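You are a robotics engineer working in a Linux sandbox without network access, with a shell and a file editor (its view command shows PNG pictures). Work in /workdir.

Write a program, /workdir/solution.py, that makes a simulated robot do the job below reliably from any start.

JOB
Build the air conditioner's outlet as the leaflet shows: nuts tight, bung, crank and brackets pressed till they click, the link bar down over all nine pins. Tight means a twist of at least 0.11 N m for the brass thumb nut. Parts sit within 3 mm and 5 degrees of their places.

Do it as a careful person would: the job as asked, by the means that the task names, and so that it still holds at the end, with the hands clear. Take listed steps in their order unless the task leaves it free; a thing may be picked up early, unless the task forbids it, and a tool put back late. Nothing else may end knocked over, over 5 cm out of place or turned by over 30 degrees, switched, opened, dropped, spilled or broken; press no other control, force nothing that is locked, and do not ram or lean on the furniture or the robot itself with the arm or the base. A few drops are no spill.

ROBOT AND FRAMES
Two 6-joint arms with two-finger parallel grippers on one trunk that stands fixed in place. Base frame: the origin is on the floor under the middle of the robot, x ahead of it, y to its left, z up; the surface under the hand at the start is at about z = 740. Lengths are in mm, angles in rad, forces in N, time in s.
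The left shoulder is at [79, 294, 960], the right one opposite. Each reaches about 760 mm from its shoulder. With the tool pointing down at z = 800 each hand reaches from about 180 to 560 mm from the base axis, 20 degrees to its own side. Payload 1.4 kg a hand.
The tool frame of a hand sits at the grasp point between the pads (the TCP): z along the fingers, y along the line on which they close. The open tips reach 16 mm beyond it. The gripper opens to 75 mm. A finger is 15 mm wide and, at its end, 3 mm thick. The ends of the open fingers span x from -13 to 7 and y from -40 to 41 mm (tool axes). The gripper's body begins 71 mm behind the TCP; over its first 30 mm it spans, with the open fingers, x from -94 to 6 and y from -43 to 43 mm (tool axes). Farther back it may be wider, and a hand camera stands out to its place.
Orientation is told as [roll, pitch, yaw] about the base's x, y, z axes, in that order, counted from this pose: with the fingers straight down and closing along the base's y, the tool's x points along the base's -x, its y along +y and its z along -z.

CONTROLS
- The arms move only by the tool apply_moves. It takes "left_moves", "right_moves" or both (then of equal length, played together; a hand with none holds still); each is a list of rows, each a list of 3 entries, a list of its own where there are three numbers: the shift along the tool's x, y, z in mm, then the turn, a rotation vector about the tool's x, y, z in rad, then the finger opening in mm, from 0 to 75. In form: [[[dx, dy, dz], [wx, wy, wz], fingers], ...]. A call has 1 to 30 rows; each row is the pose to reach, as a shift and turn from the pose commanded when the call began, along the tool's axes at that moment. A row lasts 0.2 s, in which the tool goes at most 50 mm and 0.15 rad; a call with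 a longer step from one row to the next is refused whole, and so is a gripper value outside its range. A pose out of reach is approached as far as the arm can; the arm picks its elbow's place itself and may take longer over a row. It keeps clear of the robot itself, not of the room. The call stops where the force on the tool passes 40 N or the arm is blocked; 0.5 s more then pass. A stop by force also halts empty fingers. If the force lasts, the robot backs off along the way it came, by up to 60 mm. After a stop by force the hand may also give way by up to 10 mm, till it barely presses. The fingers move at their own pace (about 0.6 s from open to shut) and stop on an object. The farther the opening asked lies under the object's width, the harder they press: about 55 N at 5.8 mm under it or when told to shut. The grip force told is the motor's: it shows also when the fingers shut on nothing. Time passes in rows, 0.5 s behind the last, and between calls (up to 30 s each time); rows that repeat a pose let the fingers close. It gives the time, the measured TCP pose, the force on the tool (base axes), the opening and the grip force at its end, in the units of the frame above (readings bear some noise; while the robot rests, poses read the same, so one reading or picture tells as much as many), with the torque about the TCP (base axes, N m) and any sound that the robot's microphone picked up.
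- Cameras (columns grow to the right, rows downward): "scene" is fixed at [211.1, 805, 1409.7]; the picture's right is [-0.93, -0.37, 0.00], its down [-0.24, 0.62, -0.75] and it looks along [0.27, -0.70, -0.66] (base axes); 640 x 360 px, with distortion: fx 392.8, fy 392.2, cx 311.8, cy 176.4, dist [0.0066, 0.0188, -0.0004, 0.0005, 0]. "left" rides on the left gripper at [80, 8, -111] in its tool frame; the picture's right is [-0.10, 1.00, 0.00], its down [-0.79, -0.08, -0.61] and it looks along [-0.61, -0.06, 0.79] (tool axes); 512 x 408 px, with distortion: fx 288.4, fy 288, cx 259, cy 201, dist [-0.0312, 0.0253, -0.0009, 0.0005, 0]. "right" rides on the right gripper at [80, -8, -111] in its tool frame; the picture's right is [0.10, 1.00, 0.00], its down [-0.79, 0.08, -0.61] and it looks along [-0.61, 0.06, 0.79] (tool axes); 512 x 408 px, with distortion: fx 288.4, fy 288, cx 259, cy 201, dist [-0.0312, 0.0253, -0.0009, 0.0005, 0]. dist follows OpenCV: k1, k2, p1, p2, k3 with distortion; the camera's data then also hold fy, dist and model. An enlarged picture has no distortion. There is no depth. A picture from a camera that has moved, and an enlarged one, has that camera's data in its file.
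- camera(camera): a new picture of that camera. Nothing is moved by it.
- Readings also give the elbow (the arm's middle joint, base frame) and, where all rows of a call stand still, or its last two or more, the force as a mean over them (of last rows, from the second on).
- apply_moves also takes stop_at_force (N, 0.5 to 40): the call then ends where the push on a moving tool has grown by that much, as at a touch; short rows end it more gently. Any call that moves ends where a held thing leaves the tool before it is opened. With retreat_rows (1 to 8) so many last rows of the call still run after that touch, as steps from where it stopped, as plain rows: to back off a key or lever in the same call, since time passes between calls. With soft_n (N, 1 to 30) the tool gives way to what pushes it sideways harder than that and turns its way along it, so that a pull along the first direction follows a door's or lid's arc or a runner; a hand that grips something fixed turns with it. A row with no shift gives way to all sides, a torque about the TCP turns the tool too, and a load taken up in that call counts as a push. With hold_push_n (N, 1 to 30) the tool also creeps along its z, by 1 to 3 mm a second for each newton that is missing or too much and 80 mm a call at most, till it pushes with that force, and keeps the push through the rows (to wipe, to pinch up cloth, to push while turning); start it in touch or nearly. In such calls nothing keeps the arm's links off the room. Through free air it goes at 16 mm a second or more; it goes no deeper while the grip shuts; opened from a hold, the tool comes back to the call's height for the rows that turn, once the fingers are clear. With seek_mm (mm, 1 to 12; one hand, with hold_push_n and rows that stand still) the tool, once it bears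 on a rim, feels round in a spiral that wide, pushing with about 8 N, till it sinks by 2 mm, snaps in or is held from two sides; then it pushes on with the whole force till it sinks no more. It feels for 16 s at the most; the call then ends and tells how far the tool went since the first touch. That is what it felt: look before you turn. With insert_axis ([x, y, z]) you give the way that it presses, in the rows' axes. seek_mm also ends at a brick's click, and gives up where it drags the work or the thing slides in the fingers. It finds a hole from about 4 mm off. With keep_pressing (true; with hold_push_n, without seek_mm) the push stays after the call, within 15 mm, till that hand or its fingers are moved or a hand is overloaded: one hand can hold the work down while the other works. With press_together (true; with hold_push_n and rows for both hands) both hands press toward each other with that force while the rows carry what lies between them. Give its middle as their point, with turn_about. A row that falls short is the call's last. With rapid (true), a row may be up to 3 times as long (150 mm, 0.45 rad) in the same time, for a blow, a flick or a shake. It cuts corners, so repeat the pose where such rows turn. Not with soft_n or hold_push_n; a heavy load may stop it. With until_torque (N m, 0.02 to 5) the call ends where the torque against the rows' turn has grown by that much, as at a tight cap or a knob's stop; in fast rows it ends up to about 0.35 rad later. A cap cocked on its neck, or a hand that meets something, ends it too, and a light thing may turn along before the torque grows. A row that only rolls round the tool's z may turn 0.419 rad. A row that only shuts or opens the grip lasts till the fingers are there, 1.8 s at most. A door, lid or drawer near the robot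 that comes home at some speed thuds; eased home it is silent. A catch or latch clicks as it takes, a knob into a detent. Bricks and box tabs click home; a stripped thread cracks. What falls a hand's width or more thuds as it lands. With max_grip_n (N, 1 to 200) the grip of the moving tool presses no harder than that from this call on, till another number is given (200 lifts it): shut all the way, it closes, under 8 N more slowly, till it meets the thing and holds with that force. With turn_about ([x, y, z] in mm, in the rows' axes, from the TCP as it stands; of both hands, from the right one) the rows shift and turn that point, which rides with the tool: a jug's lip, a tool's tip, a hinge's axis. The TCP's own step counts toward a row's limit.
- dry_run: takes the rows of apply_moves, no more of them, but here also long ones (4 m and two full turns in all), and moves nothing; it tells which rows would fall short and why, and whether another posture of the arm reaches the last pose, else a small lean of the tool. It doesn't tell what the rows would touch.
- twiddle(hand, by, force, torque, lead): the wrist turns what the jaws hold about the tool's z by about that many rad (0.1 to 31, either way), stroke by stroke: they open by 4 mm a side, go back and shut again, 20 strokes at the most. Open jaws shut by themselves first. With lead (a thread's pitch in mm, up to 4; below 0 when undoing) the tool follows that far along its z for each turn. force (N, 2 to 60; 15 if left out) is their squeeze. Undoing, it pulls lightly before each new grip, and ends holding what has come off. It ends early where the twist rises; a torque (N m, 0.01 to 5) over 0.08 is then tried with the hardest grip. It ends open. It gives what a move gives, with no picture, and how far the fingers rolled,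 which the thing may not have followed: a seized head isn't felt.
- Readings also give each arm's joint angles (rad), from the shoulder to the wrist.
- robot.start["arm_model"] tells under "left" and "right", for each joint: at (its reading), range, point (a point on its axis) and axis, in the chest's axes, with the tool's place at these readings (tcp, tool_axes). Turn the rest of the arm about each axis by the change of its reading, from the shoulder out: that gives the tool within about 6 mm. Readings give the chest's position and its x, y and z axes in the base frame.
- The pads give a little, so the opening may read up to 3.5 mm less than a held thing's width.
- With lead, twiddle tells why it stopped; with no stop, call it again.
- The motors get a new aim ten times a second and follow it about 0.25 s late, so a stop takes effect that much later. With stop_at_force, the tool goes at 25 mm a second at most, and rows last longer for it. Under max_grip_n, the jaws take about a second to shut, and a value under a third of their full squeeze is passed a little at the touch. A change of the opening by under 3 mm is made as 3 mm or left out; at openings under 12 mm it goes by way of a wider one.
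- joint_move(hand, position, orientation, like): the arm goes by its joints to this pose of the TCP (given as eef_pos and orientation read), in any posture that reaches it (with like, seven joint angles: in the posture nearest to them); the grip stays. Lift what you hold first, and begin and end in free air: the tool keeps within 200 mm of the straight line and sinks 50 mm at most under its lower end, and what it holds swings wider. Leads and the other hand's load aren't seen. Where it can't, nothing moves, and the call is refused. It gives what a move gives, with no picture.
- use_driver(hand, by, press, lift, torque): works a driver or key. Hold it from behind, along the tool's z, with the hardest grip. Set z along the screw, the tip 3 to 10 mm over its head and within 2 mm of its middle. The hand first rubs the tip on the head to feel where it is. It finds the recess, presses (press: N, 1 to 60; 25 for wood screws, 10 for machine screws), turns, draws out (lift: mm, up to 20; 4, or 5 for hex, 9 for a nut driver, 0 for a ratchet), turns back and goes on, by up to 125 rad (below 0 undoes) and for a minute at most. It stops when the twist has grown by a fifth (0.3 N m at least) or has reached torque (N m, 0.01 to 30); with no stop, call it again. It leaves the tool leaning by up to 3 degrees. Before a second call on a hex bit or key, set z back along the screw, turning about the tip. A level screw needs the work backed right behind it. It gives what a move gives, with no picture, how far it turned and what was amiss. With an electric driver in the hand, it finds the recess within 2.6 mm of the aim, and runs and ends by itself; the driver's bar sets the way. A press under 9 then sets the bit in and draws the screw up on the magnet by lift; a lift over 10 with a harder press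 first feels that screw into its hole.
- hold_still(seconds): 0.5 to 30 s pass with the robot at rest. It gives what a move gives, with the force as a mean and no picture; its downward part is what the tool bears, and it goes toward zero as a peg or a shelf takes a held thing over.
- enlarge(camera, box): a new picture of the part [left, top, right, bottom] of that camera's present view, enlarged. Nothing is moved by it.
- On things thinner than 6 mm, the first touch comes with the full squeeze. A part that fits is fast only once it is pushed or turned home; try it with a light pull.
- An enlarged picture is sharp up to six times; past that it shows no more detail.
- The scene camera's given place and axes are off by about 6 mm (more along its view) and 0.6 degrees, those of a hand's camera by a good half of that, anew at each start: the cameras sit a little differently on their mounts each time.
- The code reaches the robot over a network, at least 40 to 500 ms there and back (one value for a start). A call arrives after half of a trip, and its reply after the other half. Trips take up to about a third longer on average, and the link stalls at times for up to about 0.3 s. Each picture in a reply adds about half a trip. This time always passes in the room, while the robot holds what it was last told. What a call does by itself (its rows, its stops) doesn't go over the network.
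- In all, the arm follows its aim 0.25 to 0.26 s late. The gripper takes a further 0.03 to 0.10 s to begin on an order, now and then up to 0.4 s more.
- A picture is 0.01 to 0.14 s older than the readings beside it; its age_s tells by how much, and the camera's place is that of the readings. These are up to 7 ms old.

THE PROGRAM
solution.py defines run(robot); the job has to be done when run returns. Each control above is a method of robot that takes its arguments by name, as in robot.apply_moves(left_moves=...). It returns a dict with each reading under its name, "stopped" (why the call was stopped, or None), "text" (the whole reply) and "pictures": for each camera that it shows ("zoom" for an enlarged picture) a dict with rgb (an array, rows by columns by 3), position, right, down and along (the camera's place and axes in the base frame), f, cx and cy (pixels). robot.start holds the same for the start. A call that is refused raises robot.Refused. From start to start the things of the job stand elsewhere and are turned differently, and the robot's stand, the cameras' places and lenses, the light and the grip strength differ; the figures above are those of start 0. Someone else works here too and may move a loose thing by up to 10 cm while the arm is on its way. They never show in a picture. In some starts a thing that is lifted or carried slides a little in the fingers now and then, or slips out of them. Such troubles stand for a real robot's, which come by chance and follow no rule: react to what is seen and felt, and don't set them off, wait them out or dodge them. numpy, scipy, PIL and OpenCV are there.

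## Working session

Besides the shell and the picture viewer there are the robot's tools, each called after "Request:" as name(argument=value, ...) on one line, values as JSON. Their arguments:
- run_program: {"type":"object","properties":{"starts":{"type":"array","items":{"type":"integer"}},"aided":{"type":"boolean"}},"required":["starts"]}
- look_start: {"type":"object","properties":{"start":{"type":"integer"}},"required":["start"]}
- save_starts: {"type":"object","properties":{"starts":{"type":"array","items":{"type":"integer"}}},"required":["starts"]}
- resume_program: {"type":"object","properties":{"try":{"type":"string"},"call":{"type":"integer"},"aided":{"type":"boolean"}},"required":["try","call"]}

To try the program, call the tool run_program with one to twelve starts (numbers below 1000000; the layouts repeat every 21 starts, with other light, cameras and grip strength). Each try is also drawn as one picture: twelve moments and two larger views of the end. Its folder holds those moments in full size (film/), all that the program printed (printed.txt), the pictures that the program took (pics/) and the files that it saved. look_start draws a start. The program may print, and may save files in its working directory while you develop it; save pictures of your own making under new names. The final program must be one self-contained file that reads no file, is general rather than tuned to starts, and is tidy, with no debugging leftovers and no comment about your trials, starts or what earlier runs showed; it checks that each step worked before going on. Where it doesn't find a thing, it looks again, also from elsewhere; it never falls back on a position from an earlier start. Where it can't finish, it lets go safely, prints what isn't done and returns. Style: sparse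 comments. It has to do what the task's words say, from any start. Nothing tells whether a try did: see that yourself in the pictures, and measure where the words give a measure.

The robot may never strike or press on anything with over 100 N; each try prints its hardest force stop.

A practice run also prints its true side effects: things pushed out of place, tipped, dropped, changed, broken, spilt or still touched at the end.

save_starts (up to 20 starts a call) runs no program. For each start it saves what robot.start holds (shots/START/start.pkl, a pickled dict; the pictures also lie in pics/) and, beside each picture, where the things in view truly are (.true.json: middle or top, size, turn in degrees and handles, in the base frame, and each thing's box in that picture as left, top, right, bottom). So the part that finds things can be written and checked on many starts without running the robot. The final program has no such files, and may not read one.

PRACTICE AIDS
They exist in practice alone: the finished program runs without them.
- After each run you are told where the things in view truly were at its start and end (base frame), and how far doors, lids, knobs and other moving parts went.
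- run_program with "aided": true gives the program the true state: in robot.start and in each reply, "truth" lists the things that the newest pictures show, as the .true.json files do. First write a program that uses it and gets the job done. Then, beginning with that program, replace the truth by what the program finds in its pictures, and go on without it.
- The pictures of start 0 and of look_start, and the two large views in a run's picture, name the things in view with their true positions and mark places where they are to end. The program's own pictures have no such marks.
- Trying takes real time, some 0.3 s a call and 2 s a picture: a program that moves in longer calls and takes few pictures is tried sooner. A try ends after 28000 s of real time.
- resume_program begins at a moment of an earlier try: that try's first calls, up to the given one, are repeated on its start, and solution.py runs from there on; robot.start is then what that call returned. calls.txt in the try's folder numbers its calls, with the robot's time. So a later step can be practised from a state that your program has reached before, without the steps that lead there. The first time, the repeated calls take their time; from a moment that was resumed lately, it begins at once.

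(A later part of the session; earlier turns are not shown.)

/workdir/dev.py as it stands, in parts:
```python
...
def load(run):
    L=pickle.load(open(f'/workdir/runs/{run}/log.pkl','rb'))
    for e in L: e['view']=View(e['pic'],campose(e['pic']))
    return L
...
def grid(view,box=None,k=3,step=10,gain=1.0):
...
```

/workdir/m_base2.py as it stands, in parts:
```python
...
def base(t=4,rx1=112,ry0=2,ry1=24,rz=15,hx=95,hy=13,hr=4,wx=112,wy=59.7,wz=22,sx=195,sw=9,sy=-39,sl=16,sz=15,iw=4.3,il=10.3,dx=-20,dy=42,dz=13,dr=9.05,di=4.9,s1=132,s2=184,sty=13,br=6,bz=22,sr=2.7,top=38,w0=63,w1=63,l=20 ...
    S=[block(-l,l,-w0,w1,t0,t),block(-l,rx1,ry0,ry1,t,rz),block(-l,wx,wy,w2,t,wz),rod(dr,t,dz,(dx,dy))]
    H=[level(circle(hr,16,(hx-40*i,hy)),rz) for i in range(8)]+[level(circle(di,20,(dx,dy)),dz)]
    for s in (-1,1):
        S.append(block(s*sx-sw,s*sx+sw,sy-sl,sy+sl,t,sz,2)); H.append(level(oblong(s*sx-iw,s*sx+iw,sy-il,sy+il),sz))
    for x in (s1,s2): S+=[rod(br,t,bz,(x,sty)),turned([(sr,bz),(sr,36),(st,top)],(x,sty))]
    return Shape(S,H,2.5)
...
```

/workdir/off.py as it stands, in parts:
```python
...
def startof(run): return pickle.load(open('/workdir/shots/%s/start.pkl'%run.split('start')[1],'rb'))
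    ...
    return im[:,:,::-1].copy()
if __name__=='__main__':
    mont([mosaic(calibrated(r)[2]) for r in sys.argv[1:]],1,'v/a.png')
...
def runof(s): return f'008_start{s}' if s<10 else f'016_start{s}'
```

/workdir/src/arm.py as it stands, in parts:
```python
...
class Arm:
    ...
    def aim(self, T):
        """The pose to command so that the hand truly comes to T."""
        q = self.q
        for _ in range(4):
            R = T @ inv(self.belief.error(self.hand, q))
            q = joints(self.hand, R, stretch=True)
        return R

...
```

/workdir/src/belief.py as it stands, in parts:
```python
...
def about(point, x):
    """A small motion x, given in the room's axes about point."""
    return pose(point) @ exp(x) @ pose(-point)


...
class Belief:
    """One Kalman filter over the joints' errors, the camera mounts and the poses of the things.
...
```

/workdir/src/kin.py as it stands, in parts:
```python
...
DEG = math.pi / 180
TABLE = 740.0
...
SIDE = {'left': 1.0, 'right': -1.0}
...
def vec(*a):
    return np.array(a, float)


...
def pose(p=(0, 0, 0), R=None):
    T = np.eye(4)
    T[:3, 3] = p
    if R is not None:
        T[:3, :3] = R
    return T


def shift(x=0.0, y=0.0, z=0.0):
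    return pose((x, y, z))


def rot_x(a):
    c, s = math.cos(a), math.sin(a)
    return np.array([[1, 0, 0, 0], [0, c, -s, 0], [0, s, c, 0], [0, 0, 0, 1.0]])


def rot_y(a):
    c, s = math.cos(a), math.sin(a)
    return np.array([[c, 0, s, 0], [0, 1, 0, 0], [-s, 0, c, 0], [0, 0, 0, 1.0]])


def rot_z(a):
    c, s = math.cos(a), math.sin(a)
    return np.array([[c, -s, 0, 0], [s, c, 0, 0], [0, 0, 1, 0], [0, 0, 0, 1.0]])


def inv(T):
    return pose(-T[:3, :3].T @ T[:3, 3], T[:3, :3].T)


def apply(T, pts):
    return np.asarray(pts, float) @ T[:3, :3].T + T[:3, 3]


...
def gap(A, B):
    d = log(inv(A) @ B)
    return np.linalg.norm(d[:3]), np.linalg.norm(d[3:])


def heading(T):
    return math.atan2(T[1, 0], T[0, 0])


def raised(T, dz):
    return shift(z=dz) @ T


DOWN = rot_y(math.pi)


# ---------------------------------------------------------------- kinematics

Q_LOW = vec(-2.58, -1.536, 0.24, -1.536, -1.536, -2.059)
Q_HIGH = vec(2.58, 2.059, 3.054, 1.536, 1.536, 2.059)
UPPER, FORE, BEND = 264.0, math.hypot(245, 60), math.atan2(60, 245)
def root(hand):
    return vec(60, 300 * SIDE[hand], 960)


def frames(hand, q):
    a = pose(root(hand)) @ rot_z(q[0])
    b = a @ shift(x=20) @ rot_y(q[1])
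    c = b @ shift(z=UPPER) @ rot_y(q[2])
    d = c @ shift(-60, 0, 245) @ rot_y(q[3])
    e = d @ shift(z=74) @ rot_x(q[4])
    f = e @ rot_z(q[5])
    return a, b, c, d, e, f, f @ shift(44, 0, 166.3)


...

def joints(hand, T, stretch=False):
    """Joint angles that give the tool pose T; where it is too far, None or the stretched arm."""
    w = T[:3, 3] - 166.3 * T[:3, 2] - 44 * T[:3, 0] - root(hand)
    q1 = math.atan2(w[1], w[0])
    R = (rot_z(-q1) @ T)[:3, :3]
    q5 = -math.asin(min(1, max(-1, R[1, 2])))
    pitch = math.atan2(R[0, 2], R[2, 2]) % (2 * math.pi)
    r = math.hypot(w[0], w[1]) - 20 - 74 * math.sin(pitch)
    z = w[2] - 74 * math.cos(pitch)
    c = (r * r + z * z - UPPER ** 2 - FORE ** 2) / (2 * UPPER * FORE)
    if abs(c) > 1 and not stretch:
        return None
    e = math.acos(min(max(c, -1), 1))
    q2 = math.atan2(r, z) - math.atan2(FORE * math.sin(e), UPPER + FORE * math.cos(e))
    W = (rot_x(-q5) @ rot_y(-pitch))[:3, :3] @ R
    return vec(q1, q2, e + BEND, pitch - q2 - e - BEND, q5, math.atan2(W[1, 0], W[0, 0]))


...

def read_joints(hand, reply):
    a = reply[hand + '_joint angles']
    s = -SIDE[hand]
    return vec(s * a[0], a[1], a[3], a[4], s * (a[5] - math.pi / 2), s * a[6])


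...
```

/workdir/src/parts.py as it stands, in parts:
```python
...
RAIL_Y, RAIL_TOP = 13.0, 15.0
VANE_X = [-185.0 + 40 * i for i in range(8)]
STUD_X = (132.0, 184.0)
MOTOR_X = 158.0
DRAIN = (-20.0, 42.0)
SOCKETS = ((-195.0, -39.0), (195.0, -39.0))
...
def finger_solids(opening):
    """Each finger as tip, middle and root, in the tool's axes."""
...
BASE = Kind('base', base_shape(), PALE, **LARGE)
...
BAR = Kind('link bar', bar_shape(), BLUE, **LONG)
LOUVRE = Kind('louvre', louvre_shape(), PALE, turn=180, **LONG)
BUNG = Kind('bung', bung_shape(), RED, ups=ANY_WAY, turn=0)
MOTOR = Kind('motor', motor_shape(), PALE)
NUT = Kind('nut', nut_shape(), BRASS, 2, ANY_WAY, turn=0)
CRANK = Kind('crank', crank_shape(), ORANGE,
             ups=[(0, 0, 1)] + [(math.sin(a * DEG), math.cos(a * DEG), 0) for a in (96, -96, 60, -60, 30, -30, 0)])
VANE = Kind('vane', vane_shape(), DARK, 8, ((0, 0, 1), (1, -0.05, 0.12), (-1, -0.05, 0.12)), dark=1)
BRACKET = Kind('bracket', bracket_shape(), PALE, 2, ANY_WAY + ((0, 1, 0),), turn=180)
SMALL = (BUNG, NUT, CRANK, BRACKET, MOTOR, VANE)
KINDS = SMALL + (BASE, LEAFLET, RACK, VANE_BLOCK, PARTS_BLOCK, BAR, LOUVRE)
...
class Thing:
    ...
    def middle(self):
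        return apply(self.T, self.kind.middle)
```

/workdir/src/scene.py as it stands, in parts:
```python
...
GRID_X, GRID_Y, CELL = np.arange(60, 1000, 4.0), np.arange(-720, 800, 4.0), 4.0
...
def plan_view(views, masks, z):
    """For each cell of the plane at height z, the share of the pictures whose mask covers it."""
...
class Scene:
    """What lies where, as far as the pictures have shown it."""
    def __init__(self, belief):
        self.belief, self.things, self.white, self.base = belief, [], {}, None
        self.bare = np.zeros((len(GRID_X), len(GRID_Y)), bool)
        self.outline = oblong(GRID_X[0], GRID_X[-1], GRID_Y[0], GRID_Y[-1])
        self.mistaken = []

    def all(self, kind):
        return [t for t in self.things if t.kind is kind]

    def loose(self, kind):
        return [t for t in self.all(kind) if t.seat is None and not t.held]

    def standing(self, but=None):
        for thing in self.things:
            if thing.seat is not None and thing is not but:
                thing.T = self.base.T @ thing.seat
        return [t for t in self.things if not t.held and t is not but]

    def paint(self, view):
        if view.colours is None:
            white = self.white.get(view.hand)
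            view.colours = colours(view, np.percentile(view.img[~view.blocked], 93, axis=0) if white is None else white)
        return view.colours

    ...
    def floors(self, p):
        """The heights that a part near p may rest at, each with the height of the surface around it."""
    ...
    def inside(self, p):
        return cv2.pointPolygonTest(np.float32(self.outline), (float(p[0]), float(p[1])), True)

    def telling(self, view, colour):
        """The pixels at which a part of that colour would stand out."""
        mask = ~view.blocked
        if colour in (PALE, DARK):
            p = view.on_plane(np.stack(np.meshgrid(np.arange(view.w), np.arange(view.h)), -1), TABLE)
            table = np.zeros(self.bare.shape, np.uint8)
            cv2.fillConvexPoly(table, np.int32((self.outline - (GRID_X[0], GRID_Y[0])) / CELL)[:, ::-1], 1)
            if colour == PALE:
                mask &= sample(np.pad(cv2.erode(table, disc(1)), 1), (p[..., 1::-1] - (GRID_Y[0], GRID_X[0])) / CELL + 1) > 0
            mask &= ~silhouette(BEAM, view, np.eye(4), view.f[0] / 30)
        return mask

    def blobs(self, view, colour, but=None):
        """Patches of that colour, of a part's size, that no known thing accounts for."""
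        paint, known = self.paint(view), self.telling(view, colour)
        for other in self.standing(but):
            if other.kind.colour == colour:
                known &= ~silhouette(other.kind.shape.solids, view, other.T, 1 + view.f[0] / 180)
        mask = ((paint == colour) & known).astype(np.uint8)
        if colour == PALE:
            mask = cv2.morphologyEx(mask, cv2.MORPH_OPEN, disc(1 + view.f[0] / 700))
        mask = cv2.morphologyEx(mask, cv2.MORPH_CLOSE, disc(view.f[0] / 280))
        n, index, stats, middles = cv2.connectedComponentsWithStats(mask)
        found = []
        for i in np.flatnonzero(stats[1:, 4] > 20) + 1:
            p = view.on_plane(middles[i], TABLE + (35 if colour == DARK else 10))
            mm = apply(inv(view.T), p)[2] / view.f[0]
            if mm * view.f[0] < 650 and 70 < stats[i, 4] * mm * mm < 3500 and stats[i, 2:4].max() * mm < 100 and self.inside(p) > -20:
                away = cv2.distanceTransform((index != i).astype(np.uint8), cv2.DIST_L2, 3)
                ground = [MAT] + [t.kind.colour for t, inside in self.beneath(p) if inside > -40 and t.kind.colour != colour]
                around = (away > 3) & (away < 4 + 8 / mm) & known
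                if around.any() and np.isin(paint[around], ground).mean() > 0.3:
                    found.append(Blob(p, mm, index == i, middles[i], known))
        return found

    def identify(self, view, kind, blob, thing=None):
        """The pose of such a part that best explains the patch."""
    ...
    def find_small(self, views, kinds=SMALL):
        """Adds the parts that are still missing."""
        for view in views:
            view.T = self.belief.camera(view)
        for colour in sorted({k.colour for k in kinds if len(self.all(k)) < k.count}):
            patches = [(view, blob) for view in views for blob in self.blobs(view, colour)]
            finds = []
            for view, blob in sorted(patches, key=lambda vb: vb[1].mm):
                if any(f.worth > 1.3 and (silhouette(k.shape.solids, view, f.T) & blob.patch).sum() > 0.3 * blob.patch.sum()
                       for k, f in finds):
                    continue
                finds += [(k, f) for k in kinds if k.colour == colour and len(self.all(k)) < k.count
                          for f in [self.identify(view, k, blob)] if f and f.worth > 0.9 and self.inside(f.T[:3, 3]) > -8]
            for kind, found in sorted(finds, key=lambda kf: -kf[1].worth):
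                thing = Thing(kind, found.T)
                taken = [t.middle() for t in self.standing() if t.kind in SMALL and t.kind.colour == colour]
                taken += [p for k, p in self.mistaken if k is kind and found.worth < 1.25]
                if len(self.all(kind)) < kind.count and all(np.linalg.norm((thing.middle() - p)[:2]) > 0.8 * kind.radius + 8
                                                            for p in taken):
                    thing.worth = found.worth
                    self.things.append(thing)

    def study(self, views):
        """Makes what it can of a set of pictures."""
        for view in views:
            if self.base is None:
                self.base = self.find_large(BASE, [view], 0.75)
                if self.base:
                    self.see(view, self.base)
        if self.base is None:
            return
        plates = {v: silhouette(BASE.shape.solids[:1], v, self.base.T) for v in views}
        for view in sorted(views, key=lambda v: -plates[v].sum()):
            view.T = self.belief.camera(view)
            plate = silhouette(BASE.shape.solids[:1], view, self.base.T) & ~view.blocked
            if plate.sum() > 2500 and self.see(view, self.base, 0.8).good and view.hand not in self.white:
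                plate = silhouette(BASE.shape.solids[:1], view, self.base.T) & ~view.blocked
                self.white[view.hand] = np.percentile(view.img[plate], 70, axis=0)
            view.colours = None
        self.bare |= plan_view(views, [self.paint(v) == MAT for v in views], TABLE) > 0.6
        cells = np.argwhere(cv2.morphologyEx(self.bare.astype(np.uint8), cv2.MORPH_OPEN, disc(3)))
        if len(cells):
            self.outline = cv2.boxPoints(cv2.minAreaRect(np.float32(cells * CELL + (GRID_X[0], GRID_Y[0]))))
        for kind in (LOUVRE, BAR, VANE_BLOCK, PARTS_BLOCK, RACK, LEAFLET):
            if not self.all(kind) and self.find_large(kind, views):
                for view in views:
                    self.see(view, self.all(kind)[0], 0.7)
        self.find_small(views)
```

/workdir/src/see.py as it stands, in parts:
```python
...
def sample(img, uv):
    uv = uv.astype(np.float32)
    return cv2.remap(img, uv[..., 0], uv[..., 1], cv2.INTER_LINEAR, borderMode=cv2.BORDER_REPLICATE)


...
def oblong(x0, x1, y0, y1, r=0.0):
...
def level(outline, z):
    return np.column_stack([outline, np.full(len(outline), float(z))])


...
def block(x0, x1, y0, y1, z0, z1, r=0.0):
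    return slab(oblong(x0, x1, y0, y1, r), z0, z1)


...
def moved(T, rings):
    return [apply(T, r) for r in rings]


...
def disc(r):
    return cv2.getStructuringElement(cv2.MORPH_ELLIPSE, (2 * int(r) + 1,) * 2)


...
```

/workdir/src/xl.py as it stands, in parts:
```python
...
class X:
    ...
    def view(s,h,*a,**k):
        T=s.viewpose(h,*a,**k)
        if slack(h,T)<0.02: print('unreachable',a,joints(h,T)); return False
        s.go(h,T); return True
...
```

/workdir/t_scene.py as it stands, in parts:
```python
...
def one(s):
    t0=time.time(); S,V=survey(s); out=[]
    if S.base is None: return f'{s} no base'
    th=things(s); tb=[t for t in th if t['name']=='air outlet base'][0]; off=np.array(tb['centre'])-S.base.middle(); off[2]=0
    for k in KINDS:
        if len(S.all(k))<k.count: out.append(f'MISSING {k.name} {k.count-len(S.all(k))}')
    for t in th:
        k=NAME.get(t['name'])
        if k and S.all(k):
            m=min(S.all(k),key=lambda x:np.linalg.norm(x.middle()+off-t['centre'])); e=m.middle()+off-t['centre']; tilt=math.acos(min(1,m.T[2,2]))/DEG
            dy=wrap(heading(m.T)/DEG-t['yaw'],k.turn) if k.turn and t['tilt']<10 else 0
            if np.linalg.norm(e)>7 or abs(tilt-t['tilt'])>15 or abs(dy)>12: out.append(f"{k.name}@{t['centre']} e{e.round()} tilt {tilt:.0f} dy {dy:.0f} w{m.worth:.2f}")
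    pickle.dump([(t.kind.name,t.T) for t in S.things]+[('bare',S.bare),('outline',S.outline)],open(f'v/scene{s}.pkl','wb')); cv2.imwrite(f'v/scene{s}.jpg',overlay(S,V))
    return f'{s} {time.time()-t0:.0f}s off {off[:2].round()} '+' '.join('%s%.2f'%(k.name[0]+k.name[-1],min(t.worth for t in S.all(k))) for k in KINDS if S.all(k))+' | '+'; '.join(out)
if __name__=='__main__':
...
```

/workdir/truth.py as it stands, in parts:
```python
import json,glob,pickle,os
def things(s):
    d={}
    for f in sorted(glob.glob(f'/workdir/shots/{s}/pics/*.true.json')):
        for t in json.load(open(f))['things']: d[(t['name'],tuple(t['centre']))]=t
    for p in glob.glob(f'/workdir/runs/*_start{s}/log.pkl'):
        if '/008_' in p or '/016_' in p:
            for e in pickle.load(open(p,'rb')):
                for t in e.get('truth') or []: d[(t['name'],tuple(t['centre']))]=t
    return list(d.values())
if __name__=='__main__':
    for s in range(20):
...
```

```bash
cd /workdir && python - <<'E'
s=open('src/scene.py').read()
s=s.replace("""                finds += [(k, f) for k in kinds if k.colour == colour and len(self.all(k)) < k.count
                          for f in [self.identify(view, k, blob)] if f and f.worth > 0.9 and self.inside(f.T[:3, 3]) > -8]
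""","""                for kind in (k for k in kinds if k.colour == colour and len(self.all(k)) < k.count):
                    found = self.identify(view, kind, blob)
                    if found and found.score > 0.5 and self.inside(found.T[:3, 3]) > -8:
                        found.worth -= 0.002 * max(gap(found.T, self.base.T)[0] - 520, 0)
                        finds += [(kind, found)] * bool(found.worth > 0.9)
""")
s=s.replace("""            if mm * view.f[0] < 650 and 70 < stats[i, 4] * mm * mm < 3500 and stats[i, 2:4].max() * mm < 100 and self.inside(p) > -20:
""","""            near = mm * view.f[0] < 650 and self.inside(p) > -20 and shoulder_distance(nearest_hand(p), p) < 780
            if near and 70 < stats[i, 4] * mm * mm < 3500 and stats[i, 2:4].max() * mm < 100:
""")
s=s.replace("other.T, 1 + view.f[0] / 180)","other.T, view.f[0] / (25 if other.kind is LEAFLET else 110))")
s=s.replace("""        self.find_small(views)
""","""        covered = plan_view(views, [~np.isin(self.paint(v), (MAT, DARK, 0)) for v in views], TABLE + 8) > 0.8
        self.strange |= cv2.morphologyEx(covered.astype(np.uint8), cv2.MORPH_OPEN, disc(4)) > 0
        self.find_small(views)
""")
s=s.replace("self.bare = np.zeros((len(GRID_X), len(GRID_Y)), bool)","self.bare, self.strange = np.zeros((2, len(GRID_X), len(GRID_Y)), bool)")
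open('src/scene.py','w').write(s)
s=open('src/kin.py').read()
s=s.replace("def frames(hand, q):","""def shoulder_distance(hand, p):
    return np.linalg.norm((p - root(hand))[:2])


def nearest_hand(p):
    return 'left' if p[1] > 0 else 'right'


def frames(hand, q):""")
i=s.index("def joints(hand"); j=s.index("def read_joints")
s=s[:i]+'''def joints(hand, T):
    """Joint angles that give the tool pose or poses T; where it is too far, the stretched arm."""
    w = T[..., :3, 3] - 166.3 * T[..., :3, 2] - 44 * T[..., :3, 0] - root(hand)
    q1 = np.arctan2(w[..., 1], w[..., 0])
    c, s = np.cos(q1)[..., None], np.sin(q1)[..., None]
    ahead, aside, up = c * T[..., 0, :3] + s * T[..., 1, :3], c * T[..., 1, :3] - s * T[..., 0, :3], T[..., 2, :3]
    pitch = np.arctan2(ahead[..., 2], up[..., 2]) % (2 * math.pi)
    r = np.hypot(w[..., 0], w[..., 1]) - 20 - 74 * np.sin(pitch)
    z = w[..., 2] - 74 * np.cos(pitch)
    e = np.arccos(np.clip((r * r + z * z - UPPER ** 2 - FORE ** 2) / (2 * UPPER * FORE), -1, 1))
    q2 = np.arctan2(r, z) - np.arctan2(FORE * np.sin(e), UPPER + FORE * np.cos(e))
    return np.stack([q1, q2, e + BEND, pitch - q2 - e - BEND, -np.arcsin(np.clip(aside[..., 2], -1, 1)),
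                     np.arctan2(aside[..., 0], aside[..., 1])], -1)


def slack(q):
    """How far (rad) a posture is from the nearest joint limit or the stretched arm."""
    room = np.minimum(q - Q_LOW, Q_HIGH - q)
    room[..., 2] = 0.5 * (room[..., 2] - 0.2)
    return room.min(-1)


'''+s[j:]
s=s.replace("DOWN = rot_y(math.pi)\n","""DOWN = rot_y(math.pi)


def aimed(p, yaw=0.0, pitch=0.0, roll=0.0):
    \"\"\"A tool pose, in degrees from pointing straight down; pitch lowers the camera's side.\"\"\"
    return pose(p) @ rot_z(yaw * DEG) @ rot_y(-pitch * DEG) @ rot_x(roll * DEG) @ DOWN
""")
open('src/kin.py','w').write(s)
s=open('src/arm.py').read().replace(", stretch=True",""); open('src/arm.py','w').write(s)
s=open('t_scene.py').read().replace("('outline',S.outline)","('outline',S.outline),('strange',S.strange)"); open('t_scene.py','w').write(s)
E
cat > src/plan.py <<'E'


# ---------------------------------------------------------------- room for the gripper

def skin(rings, step):
    """Points on the sides of a solid."""
    pts = []
    for a, b in zip(rings, rings[1:]):
        for t in np.linspace(0, 1, int(np.linalg.norm(b - a, axis=1).max() / step) + 2):
            ring = a + (b - a) * t
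            for p, q in zip(ring, np.roll(ring, -1, 0)):
                pts += list(np.linspace(p, q, int(np.linalg.norm(q - p) / step) + 1, endpoint=False))
    return np.array(pts)


def gripper_cloud():
    """Points on the shut gripper, the side that each opens to, and the grade of berth that it needs."""
    groups = [(skin(s, (4, 7, 12)[i % 3]), 1 - 2 * (i // 3), i % 3) for i, s in enumerate(finger_solids(0))]
    bulk = [block(-96, 8, -46, 46, -92, -52), block(-96, 8, -1, 1, -53, -52), block(-75, -13, -30, 30, -195, -92),
            [level(oblong(62, 86, -26, 26), -103), level(oblong(66, 98, -26, 26), -122), level(oblong(40, 80, -26, 26), -150)],
            block(0, 60, -8, 8, -128, -116)]
    groups += [(skin(s, 15), 0, 2) for s in bulk]
    return (np.vstack([g[0] for g in groups]).astype(np.float32),
            *(np.concatenate([np.full(len(g[0]), g[k]) for g in groups]) for k in (1, 2)))


CLOUD, CLOUD_SIDE, CLOUD_GRADE = gripper_cloud()
BERTHS = ((1, 0.8), (3, 2.5), (7, 11), (14, 22), (26, 28))


class Relief:
    """The height of what stands at each place, grown by each berth (sideways, upwards)."""

    def __init__(self, things, low=(-100, -760), high=(1020, 820), floor=TABLE, extra=None):
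        self.low = vec(*low)
        self.height = np.full(tuple(np.subtract(high, low)), floor, np.float32)
        for solids, T, grow in things:
            for rings in solids:
                pts = apply(T, np.vstack(rings))
                at = np.clip(np.floor(pts[:, :2].min(0) - self.low - grow - 1), 0, None).astype(int)
                to = np.clip(np.ceil(pts[:, :2].max(0) - self.low + grow + 2), 0, None).astype(int)
                part = self.height[at[0]:to[0], at[1]:to[1]]
                if part.size:
                    mask = np.zeros(part.shape, np.uint8)
                    cv2.fillConvexPoly(mask, cv2.convexHull(np.int32((pts[:, :2] - self.low - at)[:, ::-1] * 16)), 1, shift=4)
                    part[(cv2.dilate(mask, disc(grow)) > 0) & (part < pts[:, 2].max())] = pts[:, 2].max()
        if extra is not None:
            self.height = np.maximum(self.height, extra(self))
        grown, maps, last = self.height, [], 0
        for aside, above in BERTHS:
            grown, last = cv2.dilate(grown, disc(aside - last)), aside
            maps.append(grown + above)
        self.maps = np.array(maps)

    def cells(self, pts):
        i = np.clip((pts[..., :2] - (self.low - 0.5).astype(np.float32)).astype(np.int32), 0, np.array(self.height.shape) - 1)
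        return i[..., 0], i[..., 1]

    def over(self, pts, grade):
        """How far the lowest of the points lies over its berth."""
        return (pts[..., 2] - self.maps[(grade,) + self.cells(pts)]).min(-1)

    def room(self, Ts, openings, more=0):
        """The same for the gripper at each of the tool poses."""
        out = np.zeros(len(Ts))
        grade = np.minimum(CLOUD_GRADE + more, len(BERTHS) - 1)
        for i in range(0, len(Ts), 500):
            T = Ts[i:i + 500].astype(np.float32)
            half = (np.broadcast_to(openings, len(Ts))[i:i + 500, None, None] * CLOUD_SIDE[:, None] / 2).astype(np.float32)
            out[i:i + 500] = self.over(CLOUD @ T[:, :3, :3].transpose(0, 2, 1) + T[:, None, :3, 3] + half * T[:, None, :3, 1], grade)
        return out


# ---------------------------------------------------------------- grips

ALL_ROUND = range(0, 180, 15)
PADS = (((0, 0, 8.5), 0.0), ((1, 0, 12.5), 0.3), ((3, 0, 14), 0.8))
# Where a part can be held: the point between the pads, its width there, the closing headings and a cost.
HOLDS = {
    BUNG: [((0, 0, 13), 17, [90], 0)],
    NUT: [((0, 0, 9.8), 19.8, [90], 0)],
    MOTOR: [((0, 0, z), 28.2, range(60, 121, 10), c) for z, c in ((11, 0), (15.5, 0.6))] + [((0, 0, 27), 5, ALL_ROUND, 2)],
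    CRANK: [((0, 0, z), 13, ALL_ROUND, 0) for z in (20, 29)] + [((x, 7.55, 32), 28.1, [90], 0.5 + abs(x) / 3) for x in (-1, 0, 1)],
    BRACKET: [((x, 0, z), 30, [90], abs(x) / 5) for x in (-2, 0, 2) for z in (19, 28)] +
             [((0, y, z), 11.8, [0], c) for y, z, c in ((0, 18, 0), (10, 28, 0.5), (-10, 28, 0.5))],
    VANE: [((0, y, z), 2.3, [0], abs(y) / 30) for y, z in ((2, 46), (-3, 42), (-8, 40), (-13, 38))] +
          [((0, 17, 60.5), 4.4, ALL_ROUND, 1.2), ((0, -1.7, 34), 46.2, [90], 2.5)],
    BAR: [((x, 0, z), w, [a], c + abs(x) / 45) for x in (-111.5, -31.5, 48.5) for z, w, a, c in ((6, 13.9, 90, 0), (8.3, 23.4, 0, 0.8))],
    LOUVRE: [((x, 0, 1), 42, [90], abs(x) / 40) for x in range(-100, 101, 10)]}
SPARES = (14.0, 9.0, 6.0)


class Grips:
    """Every way to hold a kind of part, as tool poses in the part's axes."""

    def __init__(self, kind):
        self.kind, self._free = kind, {}
        rows = []
        for centre, width, headings, cost in HOLDS[kind]:
            pts = kind.shape.points[np.linalg.norm(kind.shape.points - centre, axis=1) < 130]
            for yaw in [a - 90 + flip for a in headings for flip in (0, 180)[:2 if kind.turn == 360 else 1]]:
                for pitch in range(-180, 180, 10) if kind in SMALL else range(-50, 51, 5):
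                    for pad, extra in PADS:
                        G = aimed(centre, yaw, pitch) @ pose(-vec(*pad))
                        if self.shuts(apply(inv(G), pts), width):
                            rows.append((G, width, centre, cost + extra))
        self.G, self.width, self.centre, self.cost = map(np.array, zip(*rows))

    @staticmethod
    def shuts(pts, width):
        """Whether the fingers meet the part at that width and nowhere sooner."""
        x, y, z = pts[:, 0], np.abs(pts[:, 1]) - width / 2, pts[:, 2]
        depth = (-54, -33, -11.4, 16)
        within = (z < 17) & (z > -95) & (x < 8) & (x > np.interp(z, depth, (-97, -51, -28, -6.5)))
        return not (within & (y > np.interp(z, (-50, -49, -33, -11.4), (-99, 3, 2, 0.5))) &
                    (y < np.interp(z, depth, (30, 21, 12, 7)))).any()

    def free(self, T):
        """The grips in which the open fingers can come down over the part, lying as at T."""
        key = tuple(np.round(T[2, :3], 2))
        if key not in self._free:
            R = pose(R=T[:3, :3])
            Ts = R @ self.G
            ok = (Ts[:, 2, 2] < -0.5) & (np.abs(Ts[:, 2, 1]) < 0.3)
            if ok.any():
                own = Relief([(self.kind.shape.solids, R, 0)], (-240, -240), (240, 240), -1000)
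                ok[ok] = own.room(Ts[ok], self.width[ok] + SPARES[-1]) > 0
            self._free[key] = np.flatnonzero(ok)
        return self._free[key]


def upright(kind, T):
    """A round part's pose, spun so that its x leans up as far as it can."""
    return T @ rot_z(math.atan2(T[2, 1], T[2, 0])) if kind.turn == 0 and abs(T[2, 2]) < 0.95 else T


def likenesses(kind):
    return [rot_z(a * DEG) for a in range(0, 360, kind.turn or 15)]


Site = collections.namedtuple('Site', 'T anchor entry cost')
Leg = collections.namedtuple('Leg', 'hand G width centre site onto cost')


class Planner:
    """Finds grips, places to change the grip at, and ways through the air."""

    def __init__(self, scene):
        self.scene, self.belief, self.grips = scene, scene.belief, {}

    def relief(self, but=None):
        things = [(BEAM, np.eye(4), 0)]
        for t in self.scene.standing(but):
            known = t.seat is not None or t in self.belief.things
            things.append((LEAFLET_BULK if t.kind is LEAFLET else t.kind.shape.solids, t.T, 0 if known else 4))
        return Relief(things, extra=self.strange)

    def spread(self, relief, grid):
        """A map on the scene's coarse grid, brought to the relief's."""
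        M = np.array([[CELL, 0, GRID_Y[0] - relief.low[1]], [0, CELL, GRID_X[0] - relief.low[0]]])
        return cv2.warpAffine(grid.astype(np.uint8), M, relief.height.shape[::-1]) > 0

    def strange(self, relief):
        """Things that are no part of the job are given a hand's width."""
        return TABLE + np.float32(45) * self.spread(relief, self.scene.strange)

    def postures(self, hand, Ts):
        x = self.belief.x[self.belief.part(hand)]
        return joints(hand, inv(about(root(hand), x[Belief.ROOT])) @ Ts) - x[:6]

    def reach(self, hand, Ts, rise=45):
        return np.minimum(slack(self.postures(hand, Ts)), slack(self.postures(hand, raised(Ts, rise))))

    def price(self, relief, hand, Ts, widths, weight=1.0):
        """What it costs to hold something with each of these tool poses; inf where it can't be done."""
        ease = self.reach(hand, Ts)
        cost = weight * (np.arccos(np.clip(-Ts[:, 2, 2], -1, 1)) / 0.75) ** 2 + 8 * np.maximum(0.16 - ease, 0)
        cost[ease < 0.045] = np.inf
        for spare, more, fine in ((SPARES[-1], 0, np.inf), (0, 0, np.inf), (SPARES[0], 0, 0.5), (SPARES[1], 1, 0.7)):
            k = np.flatnonzero(cost < np.inf)
            cost[k[relief.room(Ts[k], widths[k] + spare, more) < 0]] += fine
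        return cost

    def prices(self, relief, kind, T, only=None, weight=1.0):
        """For each hand and grip, the price with the part at T and which likeness of it has that."""
        grips, like = self.grips[kind], likenesses(kind)
        cost = np.full((len(SIDE), len(grips.G), len(like)), np.inf)
        for h, hand in enumerate(SIDE):
            if shoulder_distance(hand, T[:3, 3]) < 800:
                pairs = [(g, s) for s, S in enumerate(like) for g in grips.free(T @ S) if only is None or only[h, g]]
                if pairs:
                    g, s = np.array(pairs).T
                    cost[h, g, s] = self.price(relief, hand, T @ np.array(like)[s] @ grips.G[g], grips.width[g], weight)
        return cost.min(2), cost.argmin(2)

    def clearings(self, relief, radius):
        """Flat, free spots before each arm and between them."""
        height = relief.height
        edge = cv2.dilate(height, disc(1)) > cv2.erode(height, disc(1)) + 0.3
        fit_for = self.spread(relief, self.scene.bare) & (height == TABLE)
        for thing in self.scene.things:
            if thing.kind in BOARDS:
                top = Relief.footprint(relief, thing)
                fit_for |= top & (np.abs(height - thing.T[2, 3] - BOARDS[thing.kind]) < 0.4)
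                for x, y, r, _ in HOLLOWS.get(thing.kind, ()):
                    i, j = relief.cells(apply(thing.T, (x, y, 0)))
                    edge[i - r:i + r, j - r:j + r] = True
        free = cv2.distanceTransform((fit_for & ~edge).astype(np.uint8), cv2.DIST_L2, 3)
        away = cv2.distanceTransform((height < TABLE + 24).astype(np.uint8), cv2.DIST_L2, 3)
        cells = np.argwhere((free > radius)[::4, ::4]) * 4
        worth = np.minimum(free, radius + 15)[tuple(cells.T)] + 0.5 * np.minimum(away, 110)[tuple(cells.T)]
        spots = []
        for wish in [(x, y * s) for x, y in ((330, 300), (450, 300), (330, 70), (450, 70)) for s in (1, -1)] * bool(len(cells)):
            i, j = cells[(worth - 0.4 * np.linalg.norm(cells + relief.low - wish, axis=1)).argmax()]
            spot = vec(*(relief.low + (i, j)), height[i, j])
            spots += [spot] * all(np.linalg.norm(spot - s) > 40 for s in spots)
        return spots

    def sites(self, relief, thing, spare_seats):
        """Where the part could be set down to be taken anew."""
        kind, sites = thing.kind, []
        yaws = [rot_z(a * DEG) for a in range(0, 360, 30)]
        if kind is VANE:
            holes = [(b, shift(x, y, 5)) for b in self.scene.all(VANE_BLOCK) for x, y in VANE_NESTS]
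            for anchor, at in holes + [(self.scene.base, seat) for seat in spare_seats]:
                sites += [Site(at @ yaw, anchor, 10, 0.5) for yaw in yaws]
        if kind is BRACKET:
            sites += [Site(shift(115, y, 4.7) @ rot_z(math.pi / 2), b, 10.3, 0.3) for b in self.scene.all(PARTS_BLOCK) for y in (-25, 25)]
        rests = {VANE: (1, 2), CRANK: (0, 1, 2), BRACKET: (0, 1), BAR: (), LOUVRE: ()}.get(kind, (0, 1)[:len(kind.rests)])
        if kind is VANE and thing.T[2, 2] > 0.7 or kind.turn == 0 and thing.T[2, 2] > 0.7:
            rests = rests[:kind is not VANE]
        for spot in self.clearings(relief, 0.6 * kind.radius + 4) if rests else ():
            for rest in (kind.rests[i] for i in rests):
                wobbly = kind is BRACKET and rest[2, 2] > 0.7
                turns = yaws[:(kind.turn // 30 or 1) if rest[2, 2] > 0.7 else None]
                sites += [Site(pose(spot) @ yaw @ upright(kind, rest), None, 0, 0.5 + wobbly) for yaw in turns]
        pts = kind.shape.points[::3]
        return [s for s in sites for p in [apply(self.world(s), pts)]
                if relief.over(p[p[:, 2] > p[:, 2].min() + s.entry + 3.5], 1) > 0]

    @staticmethod
    def world(site):
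        return site.T if site.anchor is None else site.anchor.T @ site.T

    def leg(self, thing, goal, spare_seats=(), detours=True):
        """The first pick and place of the cheapest way to bring the part to the goal."""
        kind, relief = thing.kind, self.relief(thing)
        if kind not in self.grips:
            self.grips[kind] = Grips(kind)
        grips, like = self.grips[kind], likenesses(kind)
        now = upright(kind, thing.T)
        first, first_like = self.prices(relief, kind, now)
        last, last_like = self.prices(relief, kind, self.world(goal), weight=2.0)
        carry = grips.cost + 2.5
        total, sites, there = [first + carry + last], [goal], [last_like]
        if total[0].min() > 9 and detours and first.min() < np.inf and last.min() < np.inf:
            between = self.sites(relief, thing, spare_seats)
            for only in (np.isfinite(first) | np.isfinite(last), None):
                if between and min(t.min() for t in total) > (9 if only is not None else 17):
                    cost, which = map(np.array, zip(*[self.prices(relief, kind, self.world(s), only) for s in between]))
                    fee = np.array([s.cost for s in between])[:, None, None]
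                    onward = (cost + carry + last).min((1, 2), keepdims=True) + fee
                    for _ in range(2 * (only is None)):
                        onward = np.minimum(onward, (cost + carry + (cost + onward).min(0)).min((1, 2), keepdims=True) + fee)
                    total, sites, there = total + list(first + carry + cost + onward), sites + between, there + list(which)
        s, h, g = np.unravel_index(np.argmin(total), np.shape(total))
        if total[s][h, g] == np.inf:
            return None
        S = inv(thing.T) @ now @ like[first_like[h, g]]
        return Leg(list(SIDE)[h], S @ grips.G[g], grips.width[g], apply(S, grips.centre[g]), sites[s],
                   like[there[s][h, g]] @ inv(S), total[s][h, g])
E
python - <<'E'
s=open('/workdir/src/plan.py').read()
s=s.replace("                top = Relief.footprint(relief, thing)\n                fit_for |= top & (np.abs(height - thing.T[2, 3] - BOARDS[thing.kind]) < 0.4)\n","                fit_for |= np.abs(height - thing.T[2, 3] - BOARDS[thing.kind]) < 0.4\n")
s=s.replace("CLOUD, CLOUD_SIDE","LEAFLET_BULK = [moved(rot_x(-29 * DEG), block(-215, 215, -4, 4, z, z + 20)) for z in range(0, 300, 20)]\nCLOUD, CLOUD_SIDE")
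open('/workdir/src/plan.py','w').write(s)
s=open('/workdir/src/scene.py').read()
s=s.replace("""        self.strange |= cv2.morphologyEx(covered.astype(np.uint8), cv2.MORPH_OPEN, disc(4)) > 0
        self.find_small(views)
""","""        self.find_small(views)
        covered = covered.astype(np.uint8)
        for thing in self.standing():
            cells = (apply(thing.T, thing.kind.shape.corners)[:, :2] - (GRID_X[0], GRID_Y[0])) / CELL
            hull = cv2.convexHull(np.int32(cells[:, ::-1]))
            cv2.fillConvexPoly(covered, hull, 0)
            cv2.polylines(covered, [hull], True, 0, 12)
        self.strange |= (cv2.morphologyEx(covered, cv2.MORPH_OPEN, disc(4)) > 0) & self.table()
""")
s=s.replace("""            table = np.zeros(self.bare.shape, np.uint8)
            cv2.fillConvexPoly(table, np.int32((self.outline - (GRID_X[0], GRID_Y[0])) / CELL)[:, ::-1], 1)
            if colour == PALE:
                mask &= sample(np.pad(cv2.erode(table, disc(1)), 1), (p[..., 1::-1] - (GRID_Y[0], GRID_X[0])) / CELL + 1) > 0
""","""            if colour == PALE:
                mask &= sample(np.pad(self.table(), 1).astype(np.uint8), (p[..., 1::-1] - (GRID_Y[0], GRID_X[0])) / CELL + 1) > 0
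""")
s=s.replace("    def telling(self","""    def table(self):
        cells = np.zeros(self.bare.shape, np.uint8)
        cv2.fillConvexPoly(cells, np.int32((self.outline - (GRID_X[0], GRID_Y[0])) / CELL)[:, ::-1], 1)
        return cv2.erode(cells, disc(1)) > 0

    def telling(self""")
open('/workdir/src/scene.py','w').write(s)
E
OMP_NUM_THREADS=1 python t_scene.py | sed 's/ bg.* rk/ rk/' | cut -c1-200
```

```text
0 20s off [2. 3.] rk0.90 vk0.81 pk0.96 lr0.89 le0.95 | 
1 25s off [ 2. -3.] rk0.73 vk0.85 pk0.90 lr0.90 le0.94 | motor@[591.0, -148.0, 755.0] e[0. 0. 0.] tilt 0 dy 180 w1.42
2 50s off [-0.  0.] rk0.87 vk0.86 pk0.85 lr0.76 le0.90 | 
3 24s off [ 1. -0.] rk0.88 vk0.86 pk0.96 lr0.87 le0.93 | nut@[507.0, -401.0, 749.0] e[-2.  1. -2.] tilt 0 dy 0 w1.23
4 27s off [-0.  2.] rk0.88 vk0.82 pk0.85 lr0.93 le0.94 | vane@[338.0, 255.0, 778.0] e[  5. -44.   0.] tilt 1 dy 1 w1.40
5 24s off [ 2. -2.] rk0.81 vk0.79 pk0.95 lr0.88 le0.91 | MISSING vane 1; vane@[201.0, 201.0, 774.0] e[50. 57.  1.] tilt 0 dy -73 w1.43; motor@[296.0, -328.0, 755.0] e[-0.  0.  1.] tilt 0 dy -180 w1.49
6 20s off [ 1. -2.] rk0.83 vk0.94 pk0.93 lr0.83 le0.93 | 
7 26s off [-1. -0.] rk0.86 vk0.79 pk0.93 lr0.86 le0.93 | nut@[435.0, -279.0, 749.0] e[ 1. -1. -2.] tilt 0 dy 0 w1.32
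8 24s off [2. 1.] rk0.64 vk0.87 pk0.94 lr0.78 le0.93 | 
9 25s off [0. 3.] rk0.89 vk0.77 pk0.87 lr0.88 le0.93 | 
10 26s off [3. 0.] rk0.85 vk0.89 pk0.77 lr0.89 le0.91 | nut@[242.0, -399.0, 762.0] e[-13.  -6. -15.] tilt 0 dy 0 w1.44
11 25s off [-1. -1.] rk0.78 vk0.77 pk0.96 lr0.85 le0.91 | 
12 22s off [-1. -4.] rk0.94 vk0.89 pk0.90 lr0.90 le0.93 | nut@[542.0, -150.0, 762.0] e[  9.   4. -15.] tilt 0 dy 0 w1.38
13 23s off [-2.  8.] rk0.90 vk0.92 pk0.94 lr0.90 le0.95 | motor@[716.0, -298.0, 755.0] e[ 2. -1. -0.] tilt 0 dy 179 w1.23
14 22s off [-1.  2.] rk0.91 vk0.82 pk0.84 lr0.86 le0.95 | 
15 22s off [-1.  3.] rk0.81 vk0.89 pk0.85 lr0.93 le0.93 | 
16 22s off [0. 1.] rk0.89 vk0.79 pk0.96 lr0.86 le0.95 | 
17 20s off [  4. -12.] rk0.93 vk0.92 pk0.88 lr0.93 le0.92 | motor@[489.0, -269.0, 755.0] e[ 5. -1.  0.] tilt 0 dy -179 w1.54; nut@[424.0, -236.0, 762.0] e[ 12.  -6. -12.] tilt 90 dy 0 w1.46
18 27s off [ 0. -0.] rk0.70 vk0.78 pk0.89 lr0.79 le0.93 | 
19 20s off [-1. -2.] rk0.89 vk0.81 pk0.95 lr0.88 le0.95 | motor@[398.0, -364.0, 755.0] e[1. 1. 0.] tilt 0 dy -180 w1.48; bung@[497.0, -248.0, 752.0] e[ 2. -2.  1.] tilt 0 dy 0 w1.47
```

```bash
cd /workdir && cat >> src/parts.py <<'E'


# The leaflet's steps: the part, its places on the base, and how far it goes in from the first touch.
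STEPS = ((BUNG, [shift(*DRAIN, 6.2)], 6.9),
         (MOTOR, [shift(MOTOR_X, RAIL_Y, 3.9)], 15.8),
         (NUT, [shift(x, RAIL_Y, 23.3) for x in STUD_X], 14.6),
         (CRANK, [shift(MOTOR_X, RAIL_Y, 25.6)], 9.3),
         (VANE, [shift(x, RAIL_Y, 5) for x in VANE_X[3::-1]], 10.0),
         (VANE, [shift(x, RAIL_Y, 5) for x in VANE_X[:3:-1]], 10.0),
         (BAR, [shift(-13.5, RAIL_Y + 17, 60.8)], 11.2),
         (BRACKET, [shift(x, y, 4.7) for x, y in SOCKETS], 10.3),
         (LOUVRE, [shift(0, SOCKETS[0][1], 27.5)], 12.2))
E
cat > t_plan.py <<'E'
from off import *
def scene(s):
    B=Belief(startof(runof(s))); S=Scene(B); K={k.name:k for k in KINDS}
    for n,T in pickle.load(open(f'v/scene{s}.pkl','rb')):
        if n in K: t=Thing(K[n],T); S.things.append(t); B.put(t,T,(1,)*6)
        else: setattr(S,n,T)
    for t in S.things:
        if t.kind in SMALL and abs(t.T[2,2])>.98: t.T=shift(*t.T[:3,3])@rot_z(heading(t.T))@(np.eye(4) if t.T[2,2]>0 else rot_x(math.pi))
        if t.kind in SMALL:
            low=apply(t.T,t.kind.shape.corners)[:,2].min(); fl=min((f for f,_ in S.floors(t.middle())),key=lambda f:abs(f-low)); t.T=raised(t.T,fl-low)
        if t.kind in(BAR,LOUVRE): t.T=shift(*t.T[:2,3],758)@rot_z(heading(t.T))
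    S.base=S.all(BASE)[0]; return S
def tilt(T): return math.acos(min(1,-T[2,2]))/DEG
def one(s):
    S=scene(s); P=Planner(S); P.grips=GR; out=[]; t0=time.time()
    for kind,seats,entry in STEPS:
        for i,seat in enumerate(seats):
            goal=Site(seat,S.base,entry,0); L=S.loose(kind)
            if not L: out.append(kind.name+' NONE'); continue
            c=[P.leg(t,goal,detours=False) for t in L] if len(L)>1 else [None]
            t=min(zip(L,c),key=lambda tc:(tc[1].cost if tc[1] else 99+gap(tc[0].T,P.world(goal))[0]))[0]; txt=kind.name[:3]+':'
            for n in range(5):
                leg=P.leg(t,goal,seats[i+1:])
                if leg is None:
                    rel=P.relief(t); txt+='FAIL(%s%s@%s)'%('pick'*int(P.prices(rel,kind,upright(kind,t.T))[0].min()==np.inf),'place'*int(P.prices(rel,kind,P.world(goal))[0].min()==np.inf),t.T[:3,3].round()); break
                A=t.T@leg.G; t.T=P.world(leg.site)@leg.onto; txt+='%s%.0f/%.0f%s '%(leg.hand[0],tilt(A),tilt(t.T@leg.G),'p' if kind is VANE and leg.width>4 or kind is BAR and leg.width>20 else '')
                if leg.site is goal: break
            t.seat=seat; out.append(txt.strip().replace(' ',','))
    return f'{s} {time.time()-t0:.0f}s '+' '.join(out)
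t0=time.time(); GR={k:Grips(k) for k in HOLDS}
if __name__=='__main__':
    print(time.time()-t0,len(CLOUD),{k.name:len(g.G) for k,g in GR.items()})
    from multiprocessing import Pool
    cv2.setNumThreads(1)
    for r in Pool(2).imap(one,[int(a) for a in sys.argv[1:]] or range(20)): print(r,flush=True)
E
OMP_NUM_THREADS=1 timeout 550 python t_plan.py 0 8 3 15
```

```text
1.2408320903778076 1170 {'bung': 108, 'nut': 108, 'motor': 2492, 'crank': 2382, 'bracket': 972, 'vane': 749, 'link bar': 330, 'louvre': 1053}
0 25s bun:r40/40 mot:r0/0 nut:r0/0 nut:r30/30 cra:FAIL(@[,437.,-322.,,746.]) van:l10/10 van:l10/10 van:l10/10 van:l10/10 van:FAIL(pick@[726.,200.,740.]) van:l30/30p van:l10/10p van:l50/50p,l20/20 lin:l15/15 bra:FAIL(pick@[,632.,-116.,,746.]) bra:r20/20,r50/40,r0/0 lou:FAIL(place@[377.,,57.,758.])
8 37s bun:r30/30 mot:r10/10 nut:r0/0 nut:r30/30 cra:r6/6,r50/40 van:l20/20 van:l20/20 van:l20/20 van:l10/10 van:r0/0p van:l0/0p,l20/20 van:l30/30,l20/20 van:l20/20p,l20/20 lin:l10/10 bra:r0/0,r50/40,r0/0,l20/20 bra:r10/10,r50/40,r0/0 lou:FAIL(place@[337.,,48.,758.])
3 20s bun:r40/40 mot:r50/50 nut:r10/10 nut:r0/0 cra:r6/6,r50/40 van:l30/30 van:l30/30 van:l50/50p,l30/30 van:FAIL(pick@[704.,,59.,740.]) van:r20/20 van:FAIL(pick@[755.,257.,740.]) van:l0/0,r30/30 van:l0/0,r30/30 lin:r50/50 bra:FAIL(pick@[,763.,-384.,,746.]) bra:r0/0,r50/40,r0/0 lou:FAIL(place@[438.,-49.,758.])
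15 27s bun:r0/0,l30/30 mot:r0/0,r30/30 nut:r30/30 nut:r40/40 cra:r6/6,r50/40,r30/30 van:l20/20 van:l20/20 van:l20/20 van:l20/20 van:l40/40 van:l40/40p,l30/30 van:l40/40p,l30/30 van:l30/30,l20/20 lin:FAIL(place@[384.,,99.,758.]) bra:l0/0,l50/40,l20/20 bra:FAIL(pick@[,718.,-177.,,746.]) lou:FAIL(place@[456.,,96.,758.])
```

```bash
cd /workdir && cat > t_why.py <<'E'
from t_plan import *
def why(P,rel,kind,T):
    g=P.grips[kind]
    for hand in SIDE:
        pr=[(i,S) for S in likenesses(kind) for i in g.free(T@S)]
        Ts=np.array([T@S@g.G[i] for i,S in pr]); w=np.array([g.width[i] for i,S in pr]); e=P.reach(hand,Ts); ok=e>.045
        print(' ',kind.name,hand,'free',len(pr),'reach',ok.sum(),'best ease %.2f'%e.max(),end=' ')
        if ok.any():
            r=np.minimum(rel.room(Ts[ok],w[ok]+6),rel.room(Ts[ok],w[ok])); print('room',(r>0).sum(),end='')
            for k in np.argsort(-r)[:2]:
                A=Ts[ok][k]
                for sp in (0,6):
                    p=apply(A,CLOUD+np.outer(CLOUD_SIDE,(0,(w[ok][k]+sp)/2,0))); d=p[:,2]-rel.maps[(CLOUD_GRADE,)+rel.cells(p)]; j=d.argmin()
                    if d[j]<=r[k]+1e-3: print(' | tilt %.0f w%.0f r %.1f cloud'%(tilt(A),w[ok][k],r[k]),CLOUD[j].round(),'at',p[j].round(),end=''); break
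        print()
def near(S,p): return min(S.things,key=lambda t:np.linalg.norm(t.middle()[:2]-p))
def seatall(S,upto):
    for kind,seats,entry in STEPS:
        if kind is upto: return Site(seats[0],S.base,entry,0)
        for seat in seats:
            if S.loose(kind): S.loose(kind)[0].seat=seat
if __name__=='__main__':
  for a in sys.argv[1:]:
    s,*r=a.split(','); S=scene(int(s)); P=Planner(S); P.grips=GR; print(a)
    if len(r)==2: t=near(S,np.array(r,float)); why(P,P.relief(t),t.kind,upright(t.kind,t.T))
    else:
        k=[k for k in KINDS if k.name.startswith(r[0])][0]; g=seatall(S,k); t=S.loose(k)[0]; rel=P.relief(t); why(P,rel,k,t.T); why(P,rel,k,P.world(g))
E
python t_why.py 0,726,200 0,632,-116 3,704,59 3,763,-384 15,718,-177 0,lou 15,lin 0,cra
```

```text
0,726,200
  vane left free 302 reach 0 best ease 0.01 
  vane right free 302 reach 0 best ease -0.10 
0,632,-116
  bracket left free 429 reach 0 best ease -0.10 
  bracket right free 429 reach 0 best ease -0.10 
3,704,59
  vane left free 302 reach 0 best ease -0.10 
  vane right free 302 reach 0 best ease -0.10 
3,763,-384
  bracket left free 430 reach 0 best ease -0.10 
  bracket right free 430 reach 0 best ease -0.10 
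15,718,-177
  bracket left free 429 reach 0 best ease -0.10 
  bracket right free 429 reach 0 best ease -0.10 
0,lou
  louvre left free 1710 reach 1040 best ease 0.59 room 1040 | tilt 0 w42 r 8.6 cloud [ 6.  3. 16.] at [355.  76. 757.] | tilt 0 w42 r 8.6 cloud [ 6.  3. 16.] at [357. 106. 757.]
  louvre right free 1710 reach 611 best ease 0.60 room 611 | tilt 0 w42 r 8.6 cloud [ 6.  3. 16.] at [348. -24. 757.] | tilt 0 w42 r 8.6 cloud [ 6.  3. 16.] at [352.  36. 757.]
  louvre left free 1710 reach 760 best ease 0.59 room 0 | tilt 10 w42 r -6.2 cloud [-24.  -7.  -8.] at [501. 146. 795.] | tilt 10 w42 r -6.2 cloud [-24.   7.  -8.] at [510.  31. 795.]
  louvre right free 1710 reach 463 best ease 0.55 room 0 | tilt 10 w42 r -6.2 cloud [-24.  -7.  -8.] at [507.  26. 795.] | tilt 10 w42 r -6.2 cloud [-24.  -7.  -8.] at [509. -14. 795.]
15,lin
  link bar left free 293 reach 217 best ease 0.59 room 189 | tilt 0 w23 r 16.0 cloud [ 6.  3. 16.] at [379.  65. 764.] | tilt 0 w23 r 16.0 cloud [ 6.  3. 16.] at [383. 145. 764.]
  link bar right free 293 reach 65 best ease 0.59 room 63 | tilt 0 w23 r 16.0 cloud [ 6.  3. 16.] at [379.  65. 764.] | tilt 5 w23 r 15.8 cloud [ 6.  3. 16.] at [380.  65. 764.]
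  link bar left free 293 reach 0 best ease -0.10 
  link bar right free 293 reach 0 best ease -0.10 
0,cra
  crank left free 22 reach 0 best ease -0.10 
  crank right free 22 reach 11 best ease 0.57 room 9 | tilt 1 w13 r 3.8 cloud [-3. -3. 16.] at [ 427. -337.  745.] | tilt 9 w13 r 3.5 cloud [ 6. -3. 16.] at [ 419. -339.  744.]
  crank left free 460 reach 15 best ease 0.32 room 15 | tilt 50 w13 r 26.8 cloud [ 7.  3. 15.] at [ 536. -104.  791.] | tilt 50 w13 r 24.3 cloud [ 7.  3. 15.] at [ 536. -104.  788.]
  crank right free 460 reach 155 best ease 0.59 room 137 | tilt 20 w28 r 30.7 cloud [ 6.  0. 16.] at [ 532. -116.  795.] | tilt 20 w28 r 30.7 cloud [ 6.  0. 16.] at [ 532. -115.  795.]
```

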